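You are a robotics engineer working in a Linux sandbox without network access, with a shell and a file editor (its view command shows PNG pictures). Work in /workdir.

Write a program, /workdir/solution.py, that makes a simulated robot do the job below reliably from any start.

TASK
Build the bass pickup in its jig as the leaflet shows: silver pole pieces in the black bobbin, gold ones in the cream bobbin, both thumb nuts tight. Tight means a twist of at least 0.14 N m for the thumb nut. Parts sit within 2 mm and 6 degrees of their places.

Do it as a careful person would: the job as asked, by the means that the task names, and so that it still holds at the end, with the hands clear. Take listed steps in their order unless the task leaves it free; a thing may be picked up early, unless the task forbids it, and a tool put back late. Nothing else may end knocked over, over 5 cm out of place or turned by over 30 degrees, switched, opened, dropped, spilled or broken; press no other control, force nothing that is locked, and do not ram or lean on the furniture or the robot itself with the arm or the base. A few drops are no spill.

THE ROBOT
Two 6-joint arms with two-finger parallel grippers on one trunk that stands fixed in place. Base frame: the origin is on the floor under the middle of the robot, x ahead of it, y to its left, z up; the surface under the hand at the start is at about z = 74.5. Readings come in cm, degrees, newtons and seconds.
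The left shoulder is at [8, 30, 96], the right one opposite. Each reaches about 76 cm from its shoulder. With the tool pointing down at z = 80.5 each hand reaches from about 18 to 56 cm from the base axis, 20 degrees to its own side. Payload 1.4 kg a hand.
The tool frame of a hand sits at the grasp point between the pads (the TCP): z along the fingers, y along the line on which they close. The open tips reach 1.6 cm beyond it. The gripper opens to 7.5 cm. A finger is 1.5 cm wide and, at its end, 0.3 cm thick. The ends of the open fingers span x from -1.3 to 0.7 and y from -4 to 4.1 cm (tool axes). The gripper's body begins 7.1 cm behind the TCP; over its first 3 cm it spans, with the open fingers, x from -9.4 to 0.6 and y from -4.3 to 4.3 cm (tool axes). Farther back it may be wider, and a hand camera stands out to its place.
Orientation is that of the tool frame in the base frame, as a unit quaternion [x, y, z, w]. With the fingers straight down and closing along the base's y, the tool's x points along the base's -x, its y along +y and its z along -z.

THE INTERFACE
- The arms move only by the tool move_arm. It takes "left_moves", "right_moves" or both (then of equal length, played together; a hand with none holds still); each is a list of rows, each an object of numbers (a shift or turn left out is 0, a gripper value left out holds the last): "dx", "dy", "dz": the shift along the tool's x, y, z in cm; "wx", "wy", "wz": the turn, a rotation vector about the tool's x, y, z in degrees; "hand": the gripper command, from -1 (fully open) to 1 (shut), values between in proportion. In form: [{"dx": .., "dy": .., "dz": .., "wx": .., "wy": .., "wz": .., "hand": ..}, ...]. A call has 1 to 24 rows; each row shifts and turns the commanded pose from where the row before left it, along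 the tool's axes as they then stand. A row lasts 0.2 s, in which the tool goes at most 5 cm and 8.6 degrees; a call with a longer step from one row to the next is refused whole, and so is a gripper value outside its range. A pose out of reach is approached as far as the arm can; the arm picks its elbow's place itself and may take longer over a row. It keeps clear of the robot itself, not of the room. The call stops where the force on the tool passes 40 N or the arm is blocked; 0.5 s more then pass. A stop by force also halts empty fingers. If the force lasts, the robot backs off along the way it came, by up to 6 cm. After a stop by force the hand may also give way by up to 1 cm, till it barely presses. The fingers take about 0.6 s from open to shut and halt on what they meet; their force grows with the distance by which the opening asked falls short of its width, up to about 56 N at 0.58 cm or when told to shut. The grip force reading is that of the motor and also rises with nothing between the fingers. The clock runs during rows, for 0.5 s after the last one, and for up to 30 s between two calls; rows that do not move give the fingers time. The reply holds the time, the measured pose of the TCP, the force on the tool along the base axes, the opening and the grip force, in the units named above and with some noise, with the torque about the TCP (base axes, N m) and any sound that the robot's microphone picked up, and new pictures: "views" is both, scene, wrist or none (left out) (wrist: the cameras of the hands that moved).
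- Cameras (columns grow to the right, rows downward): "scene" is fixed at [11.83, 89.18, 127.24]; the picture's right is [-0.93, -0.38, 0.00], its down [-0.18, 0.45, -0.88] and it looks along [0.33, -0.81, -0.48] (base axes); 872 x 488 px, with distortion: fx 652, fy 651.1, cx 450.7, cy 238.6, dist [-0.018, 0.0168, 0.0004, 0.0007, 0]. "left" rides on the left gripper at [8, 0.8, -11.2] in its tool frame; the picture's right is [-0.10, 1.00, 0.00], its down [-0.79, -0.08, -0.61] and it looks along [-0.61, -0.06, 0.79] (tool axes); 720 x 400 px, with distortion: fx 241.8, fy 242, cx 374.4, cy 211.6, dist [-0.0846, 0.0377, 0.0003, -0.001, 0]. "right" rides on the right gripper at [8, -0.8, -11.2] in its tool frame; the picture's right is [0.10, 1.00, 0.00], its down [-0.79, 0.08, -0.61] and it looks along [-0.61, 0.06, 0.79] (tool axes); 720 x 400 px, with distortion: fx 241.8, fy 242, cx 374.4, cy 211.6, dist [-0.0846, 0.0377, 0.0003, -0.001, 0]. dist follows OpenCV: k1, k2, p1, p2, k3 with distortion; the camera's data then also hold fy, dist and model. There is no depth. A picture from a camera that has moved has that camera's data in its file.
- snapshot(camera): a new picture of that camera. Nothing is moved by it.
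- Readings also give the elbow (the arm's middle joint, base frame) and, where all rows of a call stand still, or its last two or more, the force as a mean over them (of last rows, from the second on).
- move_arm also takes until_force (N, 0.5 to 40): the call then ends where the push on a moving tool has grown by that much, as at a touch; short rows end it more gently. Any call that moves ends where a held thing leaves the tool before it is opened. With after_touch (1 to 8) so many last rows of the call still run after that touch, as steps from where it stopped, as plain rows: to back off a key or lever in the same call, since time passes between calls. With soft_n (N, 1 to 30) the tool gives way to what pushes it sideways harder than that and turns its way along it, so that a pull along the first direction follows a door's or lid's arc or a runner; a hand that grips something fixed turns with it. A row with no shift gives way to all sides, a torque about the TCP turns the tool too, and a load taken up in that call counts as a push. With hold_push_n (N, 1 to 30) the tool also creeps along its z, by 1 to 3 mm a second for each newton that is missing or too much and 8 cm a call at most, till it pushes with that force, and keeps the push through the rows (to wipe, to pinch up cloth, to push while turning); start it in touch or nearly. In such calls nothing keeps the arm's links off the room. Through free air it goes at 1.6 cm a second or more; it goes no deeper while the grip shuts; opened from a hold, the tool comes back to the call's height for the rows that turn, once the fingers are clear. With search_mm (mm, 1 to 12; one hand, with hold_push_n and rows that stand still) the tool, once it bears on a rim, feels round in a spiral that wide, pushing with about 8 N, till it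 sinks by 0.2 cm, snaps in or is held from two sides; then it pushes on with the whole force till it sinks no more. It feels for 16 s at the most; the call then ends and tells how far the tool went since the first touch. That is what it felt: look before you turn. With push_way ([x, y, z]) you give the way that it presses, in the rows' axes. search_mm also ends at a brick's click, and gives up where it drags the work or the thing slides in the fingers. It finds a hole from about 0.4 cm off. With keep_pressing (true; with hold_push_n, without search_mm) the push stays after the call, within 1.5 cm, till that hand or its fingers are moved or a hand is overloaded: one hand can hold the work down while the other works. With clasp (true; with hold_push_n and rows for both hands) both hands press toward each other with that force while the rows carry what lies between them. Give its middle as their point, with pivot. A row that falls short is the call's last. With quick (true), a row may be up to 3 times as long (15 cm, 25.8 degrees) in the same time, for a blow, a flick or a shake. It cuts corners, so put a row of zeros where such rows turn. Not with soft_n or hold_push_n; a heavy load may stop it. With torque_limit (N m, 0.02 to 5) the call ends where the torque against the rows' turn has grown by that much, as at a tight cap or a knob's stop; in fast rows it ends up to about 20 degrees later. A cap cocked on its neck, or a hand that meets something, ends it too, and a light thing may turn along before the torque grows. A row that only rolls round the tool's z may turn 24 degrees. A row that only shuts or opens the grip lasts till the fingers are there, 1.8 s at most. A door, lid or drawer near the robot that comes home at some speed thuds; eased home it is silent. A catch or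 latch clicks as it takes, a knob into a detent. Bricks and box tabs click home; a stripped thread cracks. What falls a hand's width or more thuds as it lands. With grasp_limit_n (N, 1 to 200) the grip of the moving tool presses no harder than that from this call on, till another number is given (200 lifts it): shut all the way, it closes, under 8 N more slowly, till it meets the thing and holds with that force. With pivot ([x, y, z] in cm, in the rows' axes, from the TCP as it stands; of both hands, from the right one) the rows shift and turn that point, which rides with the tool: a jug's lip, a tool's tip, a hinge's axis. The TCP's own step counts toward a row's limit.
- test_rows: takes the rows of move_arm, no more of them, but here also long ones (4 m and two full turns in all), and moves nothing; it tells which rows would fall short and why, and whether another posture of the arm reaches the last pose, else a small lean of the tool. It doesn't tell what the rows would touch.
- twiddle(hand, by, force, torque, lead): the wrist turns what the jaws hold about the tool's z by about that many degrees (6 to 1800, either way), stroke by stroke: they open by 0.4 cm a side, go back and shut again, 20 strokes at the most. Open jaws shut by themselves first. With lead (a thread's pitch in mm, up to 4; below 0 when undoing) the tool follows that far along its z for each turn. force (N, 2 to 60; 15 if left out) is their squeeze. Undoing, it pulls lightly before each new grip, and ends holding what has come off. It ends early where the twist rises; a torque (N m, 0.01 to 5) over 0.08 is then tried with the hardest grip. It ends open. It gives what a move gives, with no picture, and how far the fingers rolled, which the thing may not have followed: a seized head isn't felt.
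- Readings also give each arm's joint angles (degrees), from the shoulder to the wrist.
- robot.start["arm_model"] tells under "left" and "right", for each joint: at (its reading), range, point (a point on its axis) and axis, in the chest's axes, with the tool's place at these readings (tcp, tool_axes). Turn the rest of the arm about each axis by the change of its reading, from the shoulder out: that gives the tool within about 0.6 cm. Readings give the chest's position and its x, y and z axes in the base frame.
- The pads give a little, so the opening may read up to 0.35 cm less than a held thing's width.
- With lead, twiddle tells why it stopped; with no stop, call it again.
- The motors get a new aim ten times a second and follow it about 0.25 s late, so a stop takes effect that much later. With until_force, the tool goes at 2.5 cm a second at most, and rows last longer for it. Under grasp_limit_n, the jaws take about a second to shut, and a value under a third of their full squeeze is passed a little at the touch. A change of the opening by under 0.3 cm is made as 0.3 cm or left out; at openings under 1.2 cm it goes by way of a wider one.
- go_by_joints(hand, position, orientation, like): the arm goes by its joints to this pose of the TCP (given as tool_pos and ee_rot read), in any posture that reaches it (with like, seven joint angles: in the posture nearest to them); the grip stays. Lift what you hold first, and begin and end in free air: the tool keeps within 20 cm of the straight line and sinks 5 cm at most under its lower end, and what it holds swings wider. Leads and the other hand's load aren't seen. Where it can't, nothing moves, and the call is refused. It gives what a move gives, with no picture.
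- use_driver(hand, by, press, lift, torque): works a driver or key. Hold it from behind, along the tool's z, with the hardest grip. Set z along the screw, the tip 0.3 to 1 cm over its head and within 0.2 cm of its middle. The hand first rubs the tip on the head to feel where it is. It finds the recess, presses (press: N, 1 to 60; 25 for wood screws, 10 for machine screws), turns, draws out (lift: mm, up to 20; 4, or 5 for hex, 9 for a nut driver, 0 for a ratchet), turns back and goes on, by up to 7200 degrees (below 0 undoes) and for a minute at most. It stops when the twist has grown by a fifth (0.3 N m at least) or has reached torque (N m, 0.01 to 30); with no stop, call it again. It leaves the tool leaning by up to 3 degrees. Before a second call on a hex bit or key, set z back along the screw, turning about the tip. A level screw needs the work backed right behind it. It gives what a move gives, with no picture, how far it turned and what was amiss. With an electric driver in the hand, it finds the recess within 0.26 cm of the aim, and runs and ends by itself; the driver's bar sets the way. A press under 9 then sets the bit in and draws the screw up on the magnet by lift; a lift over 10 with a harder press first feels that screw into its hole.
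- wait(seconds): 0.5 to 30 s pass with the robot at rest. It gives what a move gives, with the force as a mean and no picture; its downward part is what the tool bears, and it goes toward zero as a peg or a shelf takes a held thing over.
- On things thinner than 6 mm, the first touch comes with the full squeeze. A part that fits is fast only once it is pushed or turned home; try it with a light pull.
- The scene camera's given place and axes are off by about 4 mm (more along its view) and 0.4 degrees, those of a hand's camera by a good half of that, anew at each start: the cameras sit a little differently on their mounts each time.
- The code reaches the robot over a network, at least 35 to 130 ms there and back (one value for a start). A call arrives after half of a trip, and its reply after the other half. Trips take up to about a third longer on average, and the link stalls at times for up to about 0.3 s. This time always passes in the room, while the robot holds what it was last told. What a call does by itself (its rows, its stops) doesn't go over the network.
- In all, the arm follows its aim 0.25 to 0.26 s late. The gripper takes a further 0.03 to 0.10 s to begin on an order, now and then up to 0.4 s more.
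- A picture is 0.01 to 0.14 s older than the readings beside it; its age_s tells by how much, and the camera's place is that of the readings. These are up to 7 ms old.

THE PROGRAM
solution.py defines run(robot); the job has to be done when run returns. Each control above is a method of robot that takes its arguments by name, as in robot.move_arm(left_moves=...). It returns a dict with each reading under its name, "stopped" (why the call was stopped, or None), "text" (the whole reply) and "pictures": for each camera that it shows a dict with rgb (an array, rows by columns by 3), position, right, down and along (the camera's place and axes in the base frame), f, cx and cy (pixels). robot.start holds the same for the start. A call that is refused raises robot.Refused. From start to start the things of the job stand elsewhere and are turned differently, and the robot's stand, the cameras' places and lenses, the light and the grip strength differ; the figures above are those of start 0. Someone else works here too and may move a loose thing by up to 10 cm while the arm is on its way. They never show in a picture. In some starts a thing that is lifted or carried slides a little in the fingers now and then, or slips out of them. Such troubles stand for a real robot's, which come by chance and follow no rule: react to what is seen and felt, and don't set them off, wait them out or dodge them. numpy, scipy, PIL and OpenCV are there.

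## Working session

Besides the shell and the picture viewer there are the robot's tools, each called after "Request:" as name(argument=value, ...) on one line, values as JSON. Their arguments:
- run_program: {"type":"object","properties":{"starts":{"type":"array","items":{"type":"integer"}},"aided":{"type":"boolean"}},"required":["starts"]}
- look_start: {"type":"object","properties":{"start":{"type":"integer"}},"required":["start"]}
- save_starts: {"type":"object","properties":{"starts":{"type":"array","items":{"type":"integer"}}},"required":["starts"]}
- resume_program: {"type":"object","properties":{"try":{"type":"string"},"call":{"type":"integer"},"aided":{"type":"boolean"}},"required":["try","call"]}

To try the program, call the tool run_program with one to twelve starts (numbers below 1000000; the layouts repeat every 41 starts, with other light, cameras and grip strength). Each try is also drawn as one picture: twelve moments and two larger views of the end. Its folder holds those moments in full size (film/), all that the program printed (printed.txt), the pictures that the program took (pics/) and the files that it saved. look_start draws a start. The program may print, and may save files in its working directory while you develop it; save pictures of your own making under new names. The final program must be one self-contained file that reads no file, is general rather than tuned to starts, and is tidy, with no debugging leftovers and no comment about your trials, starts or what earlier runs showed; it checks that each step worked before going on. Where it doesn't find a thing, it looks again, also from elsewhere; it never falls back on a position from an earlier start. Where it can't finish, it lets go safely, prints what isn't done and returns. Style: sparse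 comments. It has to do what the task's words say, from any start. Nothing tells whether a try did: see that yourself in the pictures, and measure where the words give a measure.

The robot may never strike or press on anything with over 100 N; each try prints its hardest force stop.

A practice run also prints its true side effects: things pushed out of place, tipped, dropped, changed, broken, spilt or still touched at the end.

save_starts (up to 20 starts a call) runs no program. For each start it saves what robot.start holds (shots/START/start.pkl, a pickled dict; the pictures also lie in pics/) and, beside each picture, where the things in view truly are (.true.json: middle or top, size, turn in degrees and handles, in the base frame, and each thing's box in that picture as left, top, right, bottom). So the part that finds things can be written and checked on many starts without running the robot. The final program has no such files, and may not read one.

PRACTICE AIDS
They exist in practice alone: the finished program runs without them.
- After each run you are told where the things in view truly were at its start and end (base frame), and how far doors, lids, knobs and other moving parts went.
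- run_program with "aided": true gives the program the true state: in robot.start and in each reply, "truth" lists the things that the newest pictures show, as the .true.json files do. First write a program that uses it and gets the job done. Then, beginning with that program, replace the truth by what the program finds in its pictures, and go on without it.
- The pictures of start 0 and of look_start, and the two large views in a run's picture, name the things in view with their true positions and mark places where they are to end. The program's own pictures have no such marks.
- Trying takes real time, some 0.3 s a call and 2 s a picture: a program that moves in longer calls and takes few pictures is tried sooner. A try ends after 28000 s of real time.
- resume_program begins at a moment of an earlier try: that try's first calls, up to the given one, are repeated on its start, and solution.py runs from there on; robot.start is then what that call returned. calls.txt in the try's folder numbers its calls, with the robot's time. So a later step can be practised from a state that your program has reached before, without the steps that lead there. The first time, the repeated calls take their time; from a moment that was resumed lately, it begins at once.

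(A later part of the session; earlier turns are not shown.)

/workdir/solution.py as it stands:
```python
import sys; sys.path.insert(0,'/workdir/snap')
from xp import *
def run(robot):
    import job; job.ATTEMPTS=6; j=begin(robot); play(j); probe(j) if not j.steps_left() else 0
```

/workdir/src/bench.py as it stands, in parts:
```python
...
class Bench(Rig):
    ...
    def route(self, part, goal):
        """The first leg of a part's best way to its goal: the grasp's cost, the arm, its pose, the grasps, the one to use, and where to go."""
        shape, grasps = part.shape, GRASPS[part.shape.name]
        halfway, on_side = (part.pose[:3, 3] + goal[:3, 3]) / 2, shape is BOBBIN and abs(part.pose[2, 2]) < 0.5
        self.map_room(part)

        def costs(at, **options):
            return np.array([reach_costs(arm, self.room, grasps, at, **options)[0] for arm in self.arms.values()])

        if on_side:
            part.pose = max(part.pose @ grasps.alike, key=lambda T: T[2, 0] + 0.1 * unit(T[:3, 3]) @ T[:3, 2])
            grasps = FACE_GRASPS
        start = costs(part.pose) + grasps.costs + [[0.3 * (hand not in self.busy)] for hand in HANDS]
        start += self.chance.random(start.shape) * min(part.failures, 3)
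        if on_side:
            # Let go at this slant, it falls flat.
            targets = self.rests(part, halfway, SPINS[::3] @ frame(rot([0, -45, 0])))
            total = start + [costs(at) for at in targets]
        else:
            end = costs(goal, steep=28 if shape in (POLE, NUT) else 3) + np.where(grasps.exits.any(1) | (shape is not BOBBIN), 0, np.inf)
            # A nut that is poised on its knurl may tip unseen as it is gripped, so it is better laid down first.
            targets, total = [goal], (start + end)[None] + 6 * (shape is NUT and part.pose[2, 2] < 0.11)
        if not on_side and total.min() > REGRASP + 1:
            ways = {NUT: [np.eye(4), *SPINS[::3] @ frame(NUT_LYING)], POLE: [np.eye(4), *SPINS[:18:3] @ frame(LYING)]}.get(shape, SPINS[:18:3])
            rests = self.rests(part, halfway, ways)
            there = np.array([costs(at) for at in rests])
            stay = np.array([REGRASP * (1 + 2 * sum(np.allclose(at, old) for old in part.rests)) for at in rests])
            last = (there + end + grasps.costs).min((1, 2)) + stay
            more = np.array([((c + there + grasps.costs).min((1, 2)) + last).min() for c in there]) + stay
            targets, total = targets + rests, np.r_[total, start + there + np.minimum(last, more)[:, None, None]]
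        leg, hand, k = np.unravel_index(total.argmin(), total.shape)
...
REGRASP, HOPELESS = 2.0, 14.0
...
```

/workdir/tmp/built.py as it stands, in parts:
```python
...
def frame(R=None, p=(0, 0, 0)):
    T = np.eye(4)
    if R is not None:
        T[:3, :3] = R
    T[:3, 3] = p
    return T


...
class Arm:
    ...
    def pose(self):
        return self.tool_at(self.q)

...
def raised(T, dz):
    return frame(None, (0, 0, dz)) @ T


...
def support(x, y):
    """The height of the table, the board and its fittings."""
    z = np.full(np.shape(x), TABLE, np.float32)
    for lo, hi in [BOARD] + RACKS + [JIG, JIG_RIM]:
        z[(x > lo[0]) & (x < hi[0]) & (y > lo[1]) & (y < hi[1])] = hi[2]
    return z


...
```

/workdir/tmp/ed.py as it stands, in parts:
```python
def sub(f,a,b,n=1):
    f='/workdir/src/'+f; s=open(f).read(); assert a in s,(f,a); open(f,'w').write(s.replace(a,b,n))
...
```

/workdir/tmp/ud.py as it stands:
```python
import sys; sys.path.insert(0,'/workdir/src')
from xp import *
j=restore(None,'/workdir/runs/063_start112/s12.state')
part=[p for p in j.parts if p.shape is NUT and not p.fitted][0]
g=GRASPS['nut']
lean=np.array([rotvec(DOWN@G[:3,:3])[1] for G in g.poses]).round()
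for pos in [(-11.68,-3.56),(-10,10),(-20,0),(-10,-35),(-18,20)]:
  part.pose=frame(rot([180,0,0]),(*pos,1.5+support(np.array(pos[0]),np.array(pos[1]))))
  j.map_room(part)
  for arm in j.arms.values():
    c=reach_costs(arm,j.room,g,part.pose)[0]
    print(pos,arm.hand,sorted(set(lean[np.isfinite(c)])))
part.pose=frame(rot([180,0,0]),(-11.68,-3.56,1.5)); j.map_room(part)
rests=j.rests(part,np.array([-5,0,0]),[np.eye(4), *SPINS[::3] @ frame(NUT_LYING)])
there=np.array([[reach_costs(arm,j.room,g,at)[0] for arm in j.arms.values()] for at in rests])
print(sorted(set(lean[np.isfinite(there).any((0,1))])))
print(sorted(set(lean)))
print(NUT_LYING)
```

```bash
cd /workdir; cat src/shapes.py src/detect.py
```

```text
from arm import *
from scipy.spatial import ConvexHull


class Prism:
    """An upright prism with a rounded rectangle for its section."""

    def __init__(self, hx, hy, r, z0, z1, bevel=0.0, step=0.3):
        self.core, self.r, self.z0, self.z1, self.bevel = np.array([hx - r, hy - r]), r, z0, z1, bevel
        P, N, n = [], [], max(2, round(r * 1.57 / min(step, 0.45 * r)))
        corners = self.core * [(1, 1), (-1, 1), (-1, -1), (1, -1), (1, 1)]
        for k in range(4):
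            for a in np.pi / 2 * (k + (np.arange(n) + 0.5) / n):
                N.append((math.cos(a), math.sin(a)))
                P.append(corners[k])
            m = round(np.linalg.norm(corners[k + 1] - corners[k]) / step)
            for t in (np.arange(m) + 0.5) / max(m, 1):
                N.append((-math.sin(np.pi / 2 * k), math.cos(np.pi / 2 * k)))
                P.append(corners[k] + t * (corners[k + 1] - corners[k]))
        self.normal = np.c_[N, np.zeros(len(N))]
        self.rim = np.c_[P, np.zeros(len(N))] + r * self.normal
        self.points = np.concatenate([self.rim + [0, 0, z0], self.rim + [0, 0, z1]])

    def across(self, P):
        d = np.abs(P[..., :2]) - self.core
        return np.linalg.norm(np.maximum(d, 0), axis=-1) + np.minimum(d.max(-1), 0) - self.r

    def distance(self, P):
        a, b = self.across(P), np.maximum(self.z0 - P[..., 2], P[..., 2] - self.z1)
        return np.hypot(np.maximum(a, 0), np.maximum(b, 0)) + np.minimum(np.maximum(a, b), 0)

    def outline(self, eye, creases=False):
        """The silhouette, and with creases the rim between the side and the end that faces the eye."""
        facing = ((eye - self.rim) * self.normal).sum(1) > 0
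        along = self.normal[:, [1, 0, 2]] * [-1, 1, 0]
        out = []
        for z, s in ((self.z0, -1), (self.z1, 1)):
            rim, slant = self.rim + [0, 0, z], unit(self.normal + [0, 0, s])
            grazing = unit(np.cross(along, eye - rim))
            grazing *= np.sign((grazing * slant).sum(1))[:, None]
            core = rim - self.bevel * (self.normal + [0, 0, s])
            on = facing != ((eye[2] - z) * s > 0)
            out.append(np.stack([core + self.bevel * grazing, along, slant], 1)[on])
            if creases and unit(eye - [0, 0, z])[2] * s > 0.25:
                out.append(np.stack([core + self.bevel * self.normal, along, self.normal], 1)[facing & ~on])
        if self.z1 - self.z0 > 0.5:
            for corner in np.unique(self.core * [(1, 1), (-1, 1), (-1, -1), (1, -1)], axis=0):
                d = eye[:2] - corner
                for s in (1, -1):
                    a = math.atan2(d[1], d[0]) + s * math.acos(self.r / max(np.linalg.norm(d), self.r))
                    n = np.array([math.cos(a), math.sin(a)])
                    if (n * corner >= 0).all():
                        p = corner + self.r * n
                        out.append(segment((*p, self.z0), (*p, self.z1), (*n, 0), 0.2))
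        return np.concatenate(out)

    def skin(self, step):
        """Points of the surface, each with its outward normal times its share of the area."""
        half, height = self.core + self.r, self.z1 - self.z0
        n = np.maximum(np.round(2 * half / step), 3)
        cap = lattice(*((np.arange(k) + 0.5) / k * 2 * h - h for k, h in zip(n, half)))
        cap = cap[self.across(cap) < 0]
        area = (4 * half.prod() - (4 - np.pi) * self.r ** 2) / len(cap)
        rows = [(*p, z, 0, 0, s * area) for p in cap for z, s in ((self.z0, -1), (self.z1, 1))]
        gap = np.linalg.norm(np.roll(self.rim, 1, 0) - np.roll(self.rim, -1, 0), axis=1) / 2
        along, levels = np.cumsum(gap), max(1, round(height / step))
        count = max(8, round(along[-1] / step))
        for level in range(levels):
            for k in np.searchsorted(along, (np.arange(count) + 0.25 + level % 2 / 2) / count * along[-1]):
                rows.append((*self.rim[k, :2], self.z0 + (level + 0.5) / levels * height, *self.normal[k] * along[-1] * height / count / levels))
        return np.array(rows)

    def hides(self, eye, P):
        d = unit(eye - P)
        dz = np.where(np.abs(d[:, 2]) < 1e-6, 1e-6, d[:, 2])
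        t = np.sort(np.clip((np.array([self.z0 + 0.01, self.z1 - 0.01]) - P[:, 2:]) / dz[:, None], 0, 2 * (self.core.max() + self.r) + 1), 1)
        steps = t[:, :1] + (t[:, 1:] - t[:, :1]) * np.linspace(0, 1, 8)
        return (t[:, 1] > t[:, 0]) & (self.across(P[:, None] + steps[..., None] * d[:, None]).min(1) < -0.02)


class Shape:
    def __init__(self, name, solids, holes=(), creases=False, details=None):
        self.name, self.solids, self.details = name, solids, details or solids
        self.holes = [(circle(c, r, 12, -1), np.sign(side)) for c, r, side in holes]
        self.creases = creases
        self.points = np.concatenate([s.points for s in solids])
        self.size = np.ptp(self.points, axis=0)
        self.radius = np.linalg.norm(self.points, axis=1).max()
        skin = np.concatenate([s.skin(0.3 + 0.08 * self.radius) for s in solids])
        self.skin = skin[np.min([s.distance(skin[:, :3] + 0.05 * unit(skin[:, 3:])) for s in solids], 0) > 0]

    def distance(self, P):
        return np.min([s.distance(P) for s in self.solids], 0)

    def edges(self, eye):
        """The edges that an eye at this place sees."""
        E = [s.outline(eye, self.creases and k == 0) for k, s in enumerate(self.details)]
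        E += [h for h, side in self.holes if unit(eye - h[0, 0])[2] * side > 0.25]
        E = np.concatenate(E)
        if len(self.details) > 1:
            E = E[~np.any([s.hides(eye, E[:, 0]) for s in self.details], 0)]
        return E


HOLE_ROW, ROW, STUD = (-2.85, -0.95, 0.95, 2.85), 1.19, 6.05
POLE = Shape("pole", [Prism(0.46, 0.46, 0.46, -1.1, 1.1, 0.14, 0.15)], creases=True)
NUT = Shape("nut", [Prism(1.06, 1.06, 1.06, 0.51, 1.5, 0.04), Prism(0.48, 0.48, 0.48, -1.24, 0.51), Prism(0.72, 0.72, 0.72, -1.49, -1.24)],
            [((0, 0, -1.49), 0.2, -1)], creases=True)
BOBBIN = Shape("bobbin", [Prism(1.1, 4.41, 0.6, -0.65, 0.65)], [((0, y, 0.64 * s), 0.48, s) for y in HOLE_ROW for s in (1, -1)],
               details=[Prism(1.1, 4.41, 0.6, 0.47, 0.64), Prism(1.1, 4.41, 0.6, -0.64, -0.47), Prism(1.02, 4.33, 0.7, -0.47, 0.47)])
COVER = Shape("cover", [Prism(2.7, 4.88, 0.2, -1.0, 1.08, 0.05), Prism(0.9, 6.9, 0.22, -1.0, -0.74)],
              [((x, y, 1.08), 0.51, 1) for y in HOLE_ROW for x in (ROW, -ROW)] + [((0, y, -0.74), 0.26, 1) for y in (STUD, -STUD)])
STUD_POST = Shape("stud", [Prism(0.2, 0.2, 0.2, -0.65, 0.65, 0.08)])
RAILS_AT = Shape("rails", [Prism(2.5, 4.6, 0.05, -0.1, 0.38)]), frame(None, (0, 0, PLATE))


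def hull_planes(points):
    return np.unique(ConvexHull(points).equations.round(4), axis=0)


FINGER_PLANES = hull_planes(np.r_[FINGER, FINGER[3:] + [0, 0.25, 0], [(0.8, 2.8, -6.5), (0.8, 0.3, -6.5), (-9, 0.3, -6.5)]])
BODY_PLANES = hull_planes([(x, y, z) for x in (-9.4, 0.8) for y in (-6.6, 6.6) for z in (-6.0, -10.0)])


def behind(planes, eye, P, grow=0.0):
    """Whether the convex solid lies between the eye and each point."""
    a, b = planes[:, :3] @ eye + planes[:, 3] - grow, P @ planes[:, :3].T + planes[:, 3] - grow
    t = a / np.where(np.abs(a - b) < 1e-9, 1e-9, a - b)
    near, far = np.where(a > b, t, 0).max(1), np.where(a < b, t, 1).min(1)
    return (np.maximum(near, 0) < np.minimum(far, 1)) & ~((a > 0) & (b > 0)).any(1)


def behind_hand(tool_pose, width, eye, P, grow=0.08):
    back = inv(tool_pose)
    eye, P = move(back, eye), move(back, P)
    hidden = behind(BODY_PLANES, eye, P)
    for s in (1, -1):
        hidden |= behind(FINGER_PLANES, eye * [1, s, 1] - [0, width / 2, 0], P * [1, s, 1] - [0, width / 2, 0], grow)
    return hidden


def visible_edges(shape, T, view, others=()):
    eye = view.T[:3, 3]
    E = shape.edges(move(inv(T), eye))
    W = np.stack([move(T, E[:, 0]), E[:, 1] @ T[:3, :3].T, E[:, 2] @ T[:3, :3].T], 1)
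    uv, n, ok = in_picture(view, W)
    for tool_pose, width in view.hands:
        ok &= ~behind_hand(tool_pose, width, eye, W[:, 0])
    for lo, hi in RACKS + [BOARD, JIG]:
        ok &= ~hits_box(eye, W[:, 0] + [0, 0, 0.1], lo, hi)
    for other, at in others:
        back = inv(at)
        for solid in other.solids:
            ok &= ~solid.hides(move(back, eye), move(back, W[:, 0]))
    return E[ok, 0], uv[ok], n[ok]


def edge_scores(shape, poses, views, others=()):
    """How well each pose lies on edges in the views; the first pose decides which edges are in sight."""
    total = np.zeros(len(poses))
    for view in views:
        P, _, n = visible_edges(shape, poses[0], view, others)
        if len(P):
            every = slice(None, None, 1 + len(P) // 120)
            uv, n = view.project(np.float32(placed(poses, P[every]))), 1.3 * n[every]
            step = np.linalg.norm(view.sample(view.img, uv + n) - view.sample(view.img, uv - n), axis=-1)
            total += (step / (step + 15)).mean(1) * len(P)
    return total


def fit_part(shape, T, spread, views, reach, others=()):
    """Moves a part's pose onto its edges in the views. Gives the pose, its covariance and the share of edges found.

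    The spread is over turns and shifts along the outer axes; reach is how far off the pose may be, in cm.
    """
    prior, x, share = np.linalg.inv(spread), np.zeros(6), 0.0
    H = prior
    for r in [r for r in (1.0, 0.65, 0.42, 0.28, 0.18) if r < 1.25 * reach] + [0.12, 0.1]:
        found, total = [], 0
        for view in views:
            P, uv, n = visible_edges(shape, shifted(T, x), view, others)
            if len(P):
                pixels = max(1.5, r * view.f[0] / np.linalg.norm(T[:3, 3] - view.T[:3, 3]))
                off, contrast = seek(view, uv, n, pixels, least=5.0)
                on = contrast > 0
                found.append((view, P[on], (uv + off[:, None] * n)[on], n[on], contrast[on] / (contrast[on] + 10), pixels))
                total += len(P)
        if sum(len(f[1]) for f in found) < 6:
            return shifted(T, x), spread, 0.0

        def misses(x):
            at = shifted(T, x)
            return np.concatenate([((view.project(move(at, P)) - q) * n).sum(1) for view, P, q, n, _, _ in found])

        trust = np.concatenate([f[4] for f in found])
        pixels = np.concatenate([np.full(len(f[1]), f[5]) for f in found])
        for scale in (0.6, 0.35, 0.25):
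            e = misses(x)
            J = np.stack([misses(x + d) - e for d in 0.002 * np.eye(6)], 1) / 0.002
            w = trust / (1 + (e / (scale * pixels)) ** 2) / np.maximum(1.0, pixels / 2)
            H = J.T @ (J * w[:, None]) + prior
            x = x - np.linalg.solve(H, J.T @ (w * e) + prior @ x)
        share = (trust * np.exp(-(misses(x) / 0.7) ** 2)).sum() / total
    return shifted(T, x), np.linalg.inv(H), share
from room import *


def ray_image(view):
    u, v = np.meshgrid(np.arange(-4.5, view.w + 8, 8), np.arange(-4.5, view.h + 8, 8))
    d = np.float32(view.rays(np.stack([u, v], -1))).reshape(*u.shape, 3)
    return cv2.resize(d, None, fx=8, fy=8, interpolation=cv2.INTER_LINEAR)[8:8 + view.h, 8:8 + view.w]


def grown(mask, pixels):
    return cv2.dilate(np.uint8(mask), cv2.getStructuringElement(cv2.MORPH_ELLIPSE, (2 * pixels + 1,) * 2)) > 0


def local_median(view, mask, size):
    """The median colour of the masked pixels round each pixel; the others are set to a checker that leaves it unchanged."""
    small, mask = view.img[1::3, 1::3], mask[1::3, 1::3]
    checker = 255 * (np.indices(mask.shape).sum(0) % 2)
    out = cv2.medianBlur(np.uint8(np.where(mask[..., None], small, checker[..., None])), size)
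    out[cv2.blur(np.float32(mask), (size, size)) < 0.06] = np.median(small[mask], 0) if mask.any() else 0
    return cv2.resize(np.float32(out), (view.w, view.h))


def foreground(view, board):
    """How surely each pixel shows a loose thing, and whether that can be told there."""
    d, eye = ray_image(view), np.float32(view.T[:3, 3])
    table, felt, rack = (eye + d * ((z - eye[2]) / np.minimum(d[..., 2:], -0.05)) for z in (TABLE, 0.0, RACKS[0][1][2]))
    x, y = felt[..., 0], np.abs(felt[..., 1])
    on_board, on_rack = hits_box(eye, table, *BOARD, 2), hits_box(eye, table, *RACKS[0], 2) | hits_box(eye, table, *RACKS[1], 2)
    on_felt = (np.abs(x) < 13.09) & (y < 30.58) & ~on_rack
    label = (x > -13.05) & (x < -11.15) & (y < 7.55)
    holes = (np.hypot(rack[..., 0] + 6, (np.abs(rack[..., 1]) - 11.9) % 4.2 - 2.1) < 0.55) & on_rack
    hand = np.zeros(d.shape[:2], bool)
    for tool_pose, width in view.hands:
        hidden = behind_hand(tool_pose, width, eye, table[1::3, 1::3].reshape(-1, 3)).reshape(table[1::3, 1::3].shape[:2])
        hand |= grown(cv2.resize(np.uint8(hidden), (view.w, view.h), interpolation=cv2.INTER_NEAREST), 3)
    hidden = hand | (d[..., 2] > -0.2) | (np.abs(table[..., :2]) > (42, 50)).any(-1) | (table[..., 0] > 21) & (np.abs(table[..., 1]) < 33)
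    for lo, hi in [BEAM] + POSTS:
        hidden |= grown(hits_box(np.float32(move(board, eye)), np.float32(move(board, table)), lo, hi, 1.05), 4)
    wood = is_wood(view.img)
    hue = (view.img[..., 2] + 10) / (view.img[..., 0] + 10)
    hue /= np.median(hue[wood & ~hidden & ~on_felt]) if (wood & ~hidden & ~on_felt).any() else 0.5
    brass = (hue < 0.62) & ~hidden
    unknown = grown(label | holes | hits_box(eye, table, *JIG, 2) | hits_box(eye, table, *JIG_RIM, 2), 2) | hidden
    unknown |= grown((table[..., 0] > 16.5) & (np.abs(table[..., 1]) < 33) & (hue > 1.2), 2)
    here, odd = np.log(view.img + 10), np.full(d.shape[:2], 99.0, np.float32)
    for mask, plain, slack in ((~on_board, wood, 1.0), (on_felt, is_felt(view.img), 1.0), (on_rack, wood, 1.3),
                               (on_board & ~on_felt & ~on_rack, wood, 2.0)):
        change = here - np.log(local_median(view, mask & plain & ~unknown, 31) + 10)
        light = change.mean(-1)
        measure = np.sqrt((np.maximum(light, 0) / 0.3) ** 2 + (np.minimum(light, 0) / 0.65) ** 2
                          + ((change[..., 0] - change[..., 1]) / 0.16) ** 2 + ((change[..., 2] - change[..., 1]) / 0.2) ** 2) / slack
        odd = np.where(grown(mask, 1), np.minimum(odd, measure), odd)
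    loose = np.maximum(odd ** 4 / (1 + odd ** 4), brass & unknown)
    return cv2.morphologyEx(loose, cv2.MORPH_OPEN, np.ones((3, 3))), ~unknown | brass


def silhouette(shape, T, view):
    mask = np.zeros((view.h, view.w), np.uint8)
    for solid in shape.solids:
        uv = view.project(move(T, solid.points))
        if (uv > -2000).all():
            cv2.fillConvexPoly(mask, cv2.convexHull(np.int32(np.round(uv * 8))), 1, shift=3)
    return mask > 0


def resting(shape, rest, x):
    """Poses at x, y, heading and tilt (two angles), each let down until it touches; a tilt that nothing props is taken back."""
    shares = np.array([1.0, 0.8, 0.5, 0.0] if x[:, 3:].any() else [0.0])
    tilts = (shares[:, None, None] * np.c_[x[:, 3:], 0 * x[:, 0]]).reshape(-1, 3)
    x = np.tile(x, (len(shares), 1))
    T = np.tile(np.eye(4), (len(x), 1, 1))
    T[:, :3, :3] = (Rotation.from_rotvec(x[:, 2:3] * [0, 0, 1], True) * Rotation.from_rotvec(tilts, True)).as_matrix() @ rest
    T[:, :2, 3] = x[:, :2]
    points = np.r_[shape.points, shape.skin[:, :3]]
    P = placed(np.float32(T), np.float32(points[(points @ rest.T)[:, 2] < 0.1][::2]))
    inner = P[..., :2] + 0.15 * unit(x[:, None, :2] - P[..., :2]) * (np.abs(tilts).max(1) < 10)[:, None, None]
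    T[:, 2, 3] = (support(inner[..., 0], inner[..., 1]) - P[..., 2]).max(1)
    T = T.reshape(len(shares), -1, 4, 4)
    return T[np.argmax(np.diff(T[..., 2, 3], axis=0, append=99) > 0, 0), np.arange(T.shape[1])]


def open_ground(x, y):
    """Whether a place is clear of the leaflet and the shirt."""
    return ((x < 17.5) | (np.abs(y) > 30)) & (np.hypot(x - 1, y - 52) > 13)


class Evidence:
    """What the views show of loose things that are not yet accounted for."""

    def __init__(self, views, board):
        self.views, self.maps = views, []
        for view in views:
            loose, known = foreground(view, board)
            near = np.minimum((25 * ray_image(view)[..., 2] / view.T[2, 3]) ** 2, 1)
            near[[0, -1]], near[:, [0, -1]] = 0, 0
            self.maps.append(np.float32(np.dstack([loose * known * near, known * near])))

    def explain(self, shape, T):
        for view, loose in zip(self.views, self.maps):
            loose[grown(silhouette(shape, T, view), 2)] = 0

    def at(self, k, P):
        view = self.views[k]
        return view.sample(self.maps[k], view.pixels(np.float32(P - view.T[:3, 3]) @ np.float32(view.T[:3, :3])))

    def peaks(self, height, radius, count):
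        """Places where a thing of this size may lie."""
        cell = max(0.2, radius / 4)
        x, y = np.meshgrid(np.arange(-36, 21, cell), np.arange(-48, 48, cell))
        P = np.dstack([x, y, support(x, y) + height])
        sums = sum(self.at(k, P) for k in range(len(self.views)))
        layer = sums[..., 0] / (sums[..., 1] + 0.3) * (P[..., 2] < height + 1)
        size = radius / cell
        blob = np.dot(np.dstack([cv2.GaussianBlur(layer, (0, 0), k * size, borderType=cv2.BORDER_CONSTANT) for k in (0.6, 2)]), np.float32([1, -0.8]))
        top = (blob == cv2.dilate(blob, np.ones((int(3 * size) | 1,) * 2))) & (blob > 0.04) & open_ground(x, y)
        return P[top][np.argsort(-blob[top])[:count], :2]

    def best_views(self, centre, count):
        around = centre + lattice([-1, 0, 1], [-1, 0, 1], [0])
        worth = np.array([(self.at(k, around)[:, 1].mean() + 0.02) * unit(view.T[:3, 3] - centre)[2] * in_sight(view, around).mean()
                          for k, view in enumerate(self.views)])
        return [k for k in np.argsort(-worth)[:count] if worth[k] > 0]

    def cover(self, shape, T, chosen, grow=0.0):
        """For poses T, the loose and the judged area inside the silhouettes."""
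        scale = 1 + 2 * grow / shape.size
        P, N, sums = placed(T, shape.skin[:, :3] * scale), (shape.skin[:, 3:] * scale.prod() / scale) @ np.swapaxes(T[:, :3, :3], 1, 2), 0
        for k in chosen:
            eye = self.views[k].T[:3, 3]
            facing = (N * unit(eye - P)).sum(-1)
            if P[..., 2].min() < 0:
                facing *= ~hits_box(eye, P, *BOARD, 0.995)
            sums = sums + self.at(k, P) * np.maximum(facing, 0)[..., None]
        if shape is POLE and not grow and T[0, 2, 2] > 0.9:
            # The side of a silver pole mirrors what it stands on, so it counts only if it shows.
            side = shape.skin[:, 5] == 0
            sums[:, side] *= ((sums[:, side] @ [1, -0.6]).sum(1) > 0)[:, None, None]
        return sums.sum(1)

    def search(self, shape, rest, tilt, seed, known, rng):
        """The best pose near seed, first by silhouettes and then by edges, and how good it is."""
        chosen = self.best_views(np.r_[seed, 0.5], 7)
        if not chosen:
            return 0.0, None
        spread = np.array([0.3 * shape.radius, 0.3 * shape.radius, 25, tilt, tilt])
        x = np.r_[seed, 0, 0, 0] + rng.normal(size=(400, 5)) * spread * [1, 1, 2.4 if shape is BOBBIN else 15, 1, 1]
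        for _ in range(9):
            T = resting(shape, rest, x)
            sums = self.cover(shape, T, chosen)
            loose, judged = sums.T
            score = loose - 0.45 * judged
            best = np.argsort(-score)[:8]
            spread = spread * 0.7
            x = np.r_[x[best], x[np.repeat(best, 10)] + rng.normal(size=(80, 5)) * spread]
        if score[best[0]] < 0.1:
            return 0.0, None
        views, x = [self.views[k] for k in chosen[:6]], x[0]
        fits = [T[best[0]]]
        if shape is not POLE:
            spread, x = np.array([0.1 * shape.radius, 0.1 * shape.radius, 6, 0.7 * tilt, 0.7 * tilt]), x[None]
            for count in (800, 300, 150, 80):
                x = np.r_[x, x[rng.integers(len(x), size=count)] + rng.normal(size=(count, 5)) * spread]
                T = resting(shape, rest, x)
                x, spread = x[np.argsort(-edge_scores(shape, T, views, known))[:6]], spread / 2
            fits.append(resting(shape, rest, x)[0])
        spread = np.diag([0.5 + tilt / 8, 0.5 + tilt / 8, 6, 0.25, 0.25, 0.05]) ** 2
        T, _, share = max((fit_part(shape, T, spread, views, 0.3, known) for T in fits), key=lambda fit: fit[2])
        inside, snug, wide = (self.cover(shape, T[None], chosen, grow)[0] for grow in (0.0, 0.1, 0.6))
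        full, around = inside[0] / (inside[1] + 0.1), (wide - snug)[0] / (abs(wide - snug)[1] + 1)
        far = min(np.linalg.norm(T[:3, 3] - view.T[:3, 3]) for view in views)
        return share + 0.3 * (full - np.clip(around, 0, 1)) - 0.01 * max(far - 35, 0), T

    def find(self, shape, count, known, misses=()):
        """The likeliest places of so many parts of this shape; a place where the fingers found nothing counts less."""
        rng = np.random.default_rng(0)
        candidates = [self.search(shape, rest, tilt, seed, known, rng) for rest, height, radius, tilt in RESTS[shape.name]
                      for seed in self.peaks(height, radius, 2 * count + 3)]
        candidates = [(quality - 0.1 * sum(np.linalg.norm(T[:3, 3] - p) < 0.6 for p in misses), T) for quality, T in candidates
                      if quality > 0.3 and open_ground(*T[:2, 3])]
        found = []
        for quality, T in sorted(candidates, key=lambda c: -c[0]):
            clash = any(overlap(shape, T, *other) for other in known + [(shape, at) for at in found])
            DEBUG.append((shape, quality, T, clash, len(found) < count))  # dev
            if quality > 0.45 and len(found) < count and not clash:
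                found.append(T)
                self.explain(shape, T)
        return found


DEBUG = []  # dev
UPRIGHT, LEANING, LYING, NUT_LYING, UPTURNED = (rot([0, angle, 0]) for angle in (0, 32, 90, 79.5, 180))
# How each part may rest: its turn, the height and size of its trace, and how far it may tilt.
RESTS = {"cover": [(UPRIGHT, 1.2, 3.0, 6)],
         "bobbin": [(UPRIGHT, 0.9, 2.2, 18), (LEANING, 1.0, 2.2, 6), (LEANING.T, 1.0, 2.2, 6), (LYING, 1.2, 2.0, 5)],
         "nut": [(NUT_LYING, 1.1, 0.9, 12), (LYING, 1.1, 0.9, 0), (UPRIGHT, 2.3, 0.9, 0), (UPTURNED, 0.9, 0.9, 0)],
         "pole": [(UPRIGHT, 2.15, 0.45, 0), (LYING, 0.5, 0.55, 10)]}


def overlap(shape, T, other, at):
    P = move(inv(at) @ T, 0.8 * shape.skin[:, :3])
    return np.min([s.distance(P) for s in other.solids]) < -0.1


def in_sight(view, P):
    uv = view.project(P)
    seen = (uv > 2).all(1) & (uv < [view.w - 3, view.h - 3]).all(1)
    for tool_pose, width in view.hands:
        seen &= ~behind_hand(tool_pose, width, view.T[:3, 3], P)
    return seen


def paleness(shape, T, views):
    """Above 0 for a silver pole or a cream bobbin, by its median colour against the wood's. Slanting views glare, so they come last."""
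    normals = unit(shape.skin[:, 3:])
    P, N = move(T, shape.skin[:, :3] * (0.8 + 0.2 * np.abs(normals))), normals @ T[:3, :3].T
    telling, seen = np.abs(normals[:, 2]) > 0 if shape is BOBBIN else N[:, 2] > 0.5, []
    for view in views:
        facing = (N * unit(view.T[:3, 3] - P)).sum(1)
        on = telling & (facing > 0.15) & in_sight(view, P)
        if on.any():
            seen.append(((facing[on] ** 2).sum() / np.linalg.norm(view.T[:3, 3] - T[:3, 3]), view, P[on]))
    seen = [(view.sample(view.img, view.project(P)) + 5) / (np.median(view.img[is_wood(view.img)], 0) + 5)
            for worth, view, P in sorted(seen, key=lambda s: -s[0])[:3] if worth > 0.4 * max(s[0] for s in seen)]
    if not seen:
        return 0.0
    c = np.median(np.concatenate(seen), 0)
    return math.log(c[2] / c[0] / 0.9 if shape is POLE else c[1] / (0.45 + 0.3 * abs(T[2, 2])))
```

```bash
cd /workdir/tmp; python - <<'E'
from ed import *
f='../src/bench.py'
sub(f,'''        if on_side:
            # Let go at this slant, it falls flat.
            targets = self.rests(part, halfway, SPINS[::3] @ frame(rot([0, -45, 0])))
''','''        topple = on_side or shape is NUT and part.pose[2, 2] < -0.5
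        if topple:
            # Let go at this slant, it falls flat.
            targets = self.rests(part, halfway, SPINS[::3] @ frame(rot([0, -45 if on_side else 115, 0])))
''')
sub(f,"if not on_side and total.min() > REGRASP + 1:","if not topple and total.min() > REGRASP + 1:")
E
cat >> ud.py <<'E'
class R:
    def error(s,*a): return ''
j.robot=R()
for pos in [(-11.68,-3.56),(-10,10),(-20,0),(-10,-35),(-18,20),(8,14),(9,-33)]:
  part.pose=frame(rot([180,0,0]),(*pos,1.5+support(np.array(pos[0]),np.array(pos[1]))))
  print(j.route(part,raised(j.studs[1],1.55))[0])
E
python ud.py | tail -14; grep -n "<<<" ../runs/063_start112/log.txt | tail -3; cat ed.py
```

```text
route nut [-11.68  -3.56   1.5 ] left cost 1.6 direct 1.6 start 1.0 to [-9.35  0.99  1.59] [ 0.91  0.   -0.42] G [  -0. -155.   -0.] [-0.44  0.   -0.25]
0.9561207197437305
route nut [-10.   10.    1.5] left cost 1.6 direct 1.6 start 1.0 to [ 2.64 18.99  1.59] [ 0.78  0.45 -0.42] G [  -0. -155.   -0.] [-0.44  0.   -0.25]
0.9561207197437291
route nut [-20.    0.    0.6] left cost 1.6 direct 1.7 start 1.0 to [-9.35  2.99  1.59] [ 0.78  0.45 -0.42] G [  -0. -155.   -0.] [-0.44  0.   -0.25]
0.9561207197437291
route nut [-10.  -35.    0.6] right cost 1.9 direct 1.9 start 1.3 to [  2.66 -19.01   1.59] [ 0.91  0.   -0.42] G [  -0. -155.   -0.] [-0.44  0.   -0.25]
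1.2561207197437305
route nut [-18.   20.    0.6] left cost 1.6 direct 1.6 start 1.0 to [ 2.64 18.99  1.59] [ 0.78  0.45 -0.42] G [  -0. -155.   -0.] [-0.44  0.   -0.25]
0.9561207197437291
route nut [ 8.  14.   1.5] left cost 1.6 direct 1.6 start 1.0 to [ 2.64 18.99  1.59] [ 0.78  0.45 -0.42] G [  -0. -155.   -0.] [-0.44  0.   -0.25]
0.9561207197437318
route nut [  9.  -33.    0.6] right cost 3.2 direct 3.2 start 2.6 to [  2.66 -19.01   1.59] [ 0.91  0.   -0.42] G [  -0. -155.   -0.] [-0.44  0.   -0.25]
2.550559258438417
322:<<< cover True call 466 t 600 cpu 68 23:26
399:<<< thumb nut 1 True call 727 t 1005 cpu 82 23:38
459:<<< thumb nut 2 False call 836 t 1194 cpu 119 23:41

def sub(f,a,b,n=1):
    f='/workdir/src/'+f; s=open(f).read(); assert a in s,(f,a); open(f,'w').write(s.replace(a,b,n))
def between(f,a,b,new):
    f='/workdir/src/'+f; s=open(f).read(); i=s.index(a); j=s.index(b,i) if b else len(s); open(f,'w').write(s[:i]+new+s[j:])
```

```bash
cd /workdir; ./go "import job; job.QUICK=1; j=restore(robot,'/workdir/runs/063_start112/s12.state'); keep_views(); play(j)"
```

```text
(no output)
```

Request:
resume_program(try="063_start112", call=727, aided=true)

```text
start 112: the program ran to its end; ended at 1170 s after 113 calls; force stops 0; side effects: none; picture: runs/064_start112/film.png
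truly, at the start (base frame, cm): wound bobbin middle [33.5, 26.1, 75.7], turned -125.0 degrees; pole piece middle [38.5, 45.6, 76.5], turned 27.0 degrees; pole piece middle [43.0, 6.7, 76.5], turned -25.0 degrees; pole piece middle [38.6, 49.7, 75.6], turned -53.0 degrees; pole piece middle [45.7, 28.4, 76.5], turned -85.0 degrees; wound bobbin middle [53.6, 24.8, 76.0], turned 3.0 degrees; pole piece middle [29.6, 6.6, 75.6], turned 69.0 degrees; pole piece middle [25.8, 6.3, 75.6], turned 19.0 degrees; pole piece middle [37.2, 3.1, 76.5], turned -17.0 degrees; pole piece middle [31.2, 35.5, 75.6], turned -38.0 degrees; bass pickup cover middle [58.7, 8.6, 76.4], turned 100.0 degrees; thumb nut middle [38.5, -19.9, 75.6], turned 30.0 degrees; thumb nut middle [40.2, 15.9, 76.5], turned -50.0 degrees; pickup baseplate middle [49.5, 15.0, 78.2], turned -90.0 degrees; pickup kit board middle [49.5, 15.0, 76.1], turned -90.0 degrees; yellow band t-shirt middle [51.2, 65.8, 78.0], its own corners (two of the hem, then the upper outer ends) [[55.4, 68.4, 74.6], [51.5, 64.7, 74.6], [39.9, 68.5, 74.6], [48.2, 69.4, 74.6]], the middle of its top edge [48.1, 67.9, 80.3], 16% lying open
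truly, at the end (base frame, cm): wound bobbin middle [48.2, 14.9, 78.3], turned -91.0 degrees; pole piece middle [48.2, 14.0, 78.8], turned 174.0 degrees; pole piece middle [48.3, 17.7, 78.8], turned -145.0 degrees; pole piece middle [48.2, 15.8, 78.8], turned -169.0 degrees; pole piece middle [48.2, 12.1, 78.8], turned -170.0 degrees; wound bobbin middle [50.6, 14.8, 78.3], turned -91.0 degrees; pole piece middle [50.6, 13.9, 78.8], turned 159.0 degrees; pole piece middle [50.6, 17.7, 78.8], turned 101.0 degrees; pole piece middle [50.6, 15.8, 78.8], turned 5.0 degrees; pole piece middle [50.6, 12.0, 78.8], turned -124.0 degrees; bass pickup cover middle [49.4, 15.0, 78.7], turned 89.0 degrees; thumb nut middle [49.5, 21.0, 79.9], turned -63.0 degrees; thumb nut middle [49.4, 8.8, 79.5], turned 113.0 degrees; yellow band t-shirt middle [51.2, 65.8, 78.0], its own corners (two of the hem, then the upper outer ends) [[55.4, 68.4, 74.6], [51.5, 64.7, 74.6], [39.9, 68.5, 74.6], [48.2, 69.4, 74.6]], the middle of its top edge [48.1, 67.9, 80.3], 16% lying open; pickup baseplate middle [49.4, 14.9, 78.2], turned -91.0 degrees
truly, parts that move: piano eighth octave c key slides from 0 (shut) to 10 (open) mm: -0 at the start, -0 to -0 on the way, -0 at the end; piano seventh octave b key slides from 0 (shut) to 10 (open) mm: -0 at the start, -0 to -0 on the way, -0 at the end
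fitted 13 failures 1 calls 840
```

```bash
cd /workdir; ./lg 064 "Trying|!!|route|found|<<<" 200; cd tmp; python ../src/build.py /workdir/solution.py; cd ..; python -c "import solution"; wc solution.py
```

```text
== 064_start112
found nut [-10.62 -34.89   0.14] [-0.87 -0.49 -0.  ] 0.00 TRUE[-0.38 -0.01  0.06] t90 y-60 #742
route nut [-10.62 -34.89   0.14] right cost 2.7 direct inf start 0.0 to [-9.35 -7.01  0.97] [-0.49  0.85  0.18] G [  0. 105.   0.] [1.01 0.   1.23]
found nut [-9.3  -7.06  0.94] [-0.49  0.86  0.15] 0.00 TRUE[-0.2  -0.04  0.06] t80 y-20 #760
route nut [-9.3  -7.06  0.94] left cost 1.0 direct 1.0 start 0.6 to [0.02 6.11 4.5 ] [ 0. -0.  1.] G [ 0. 50.  0.] [0.8  0.   1.87]
!! stopped stopped in row 4 (left hand): the held thing left the tool; the commanded pose is now the measured one 772
Trying again: stopped in row 4 (left hand): the held thing left the tool; the commanded pose is now the measured one
found nut [-9.64 -6.65  1.48] [-0.  0.  1.] 0.00 TRUE[-0.06 -0.05  0.02] t0 y7 #788
route nut [-9.64 -6.65  1.48] left cost 0.0 direct 0.0 start 0.0 to [0.03 6.12 4.5 ] [ 0. -0.  1.] G [ 0. -5.  0.] [-0.09  0.    1.75]
<<< thumb nut 2 True call 839 t 1167 cpu 16 00:31
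unused set()
[] 2107 lines; longest 160
  2106  14924 110593 solution.py
```

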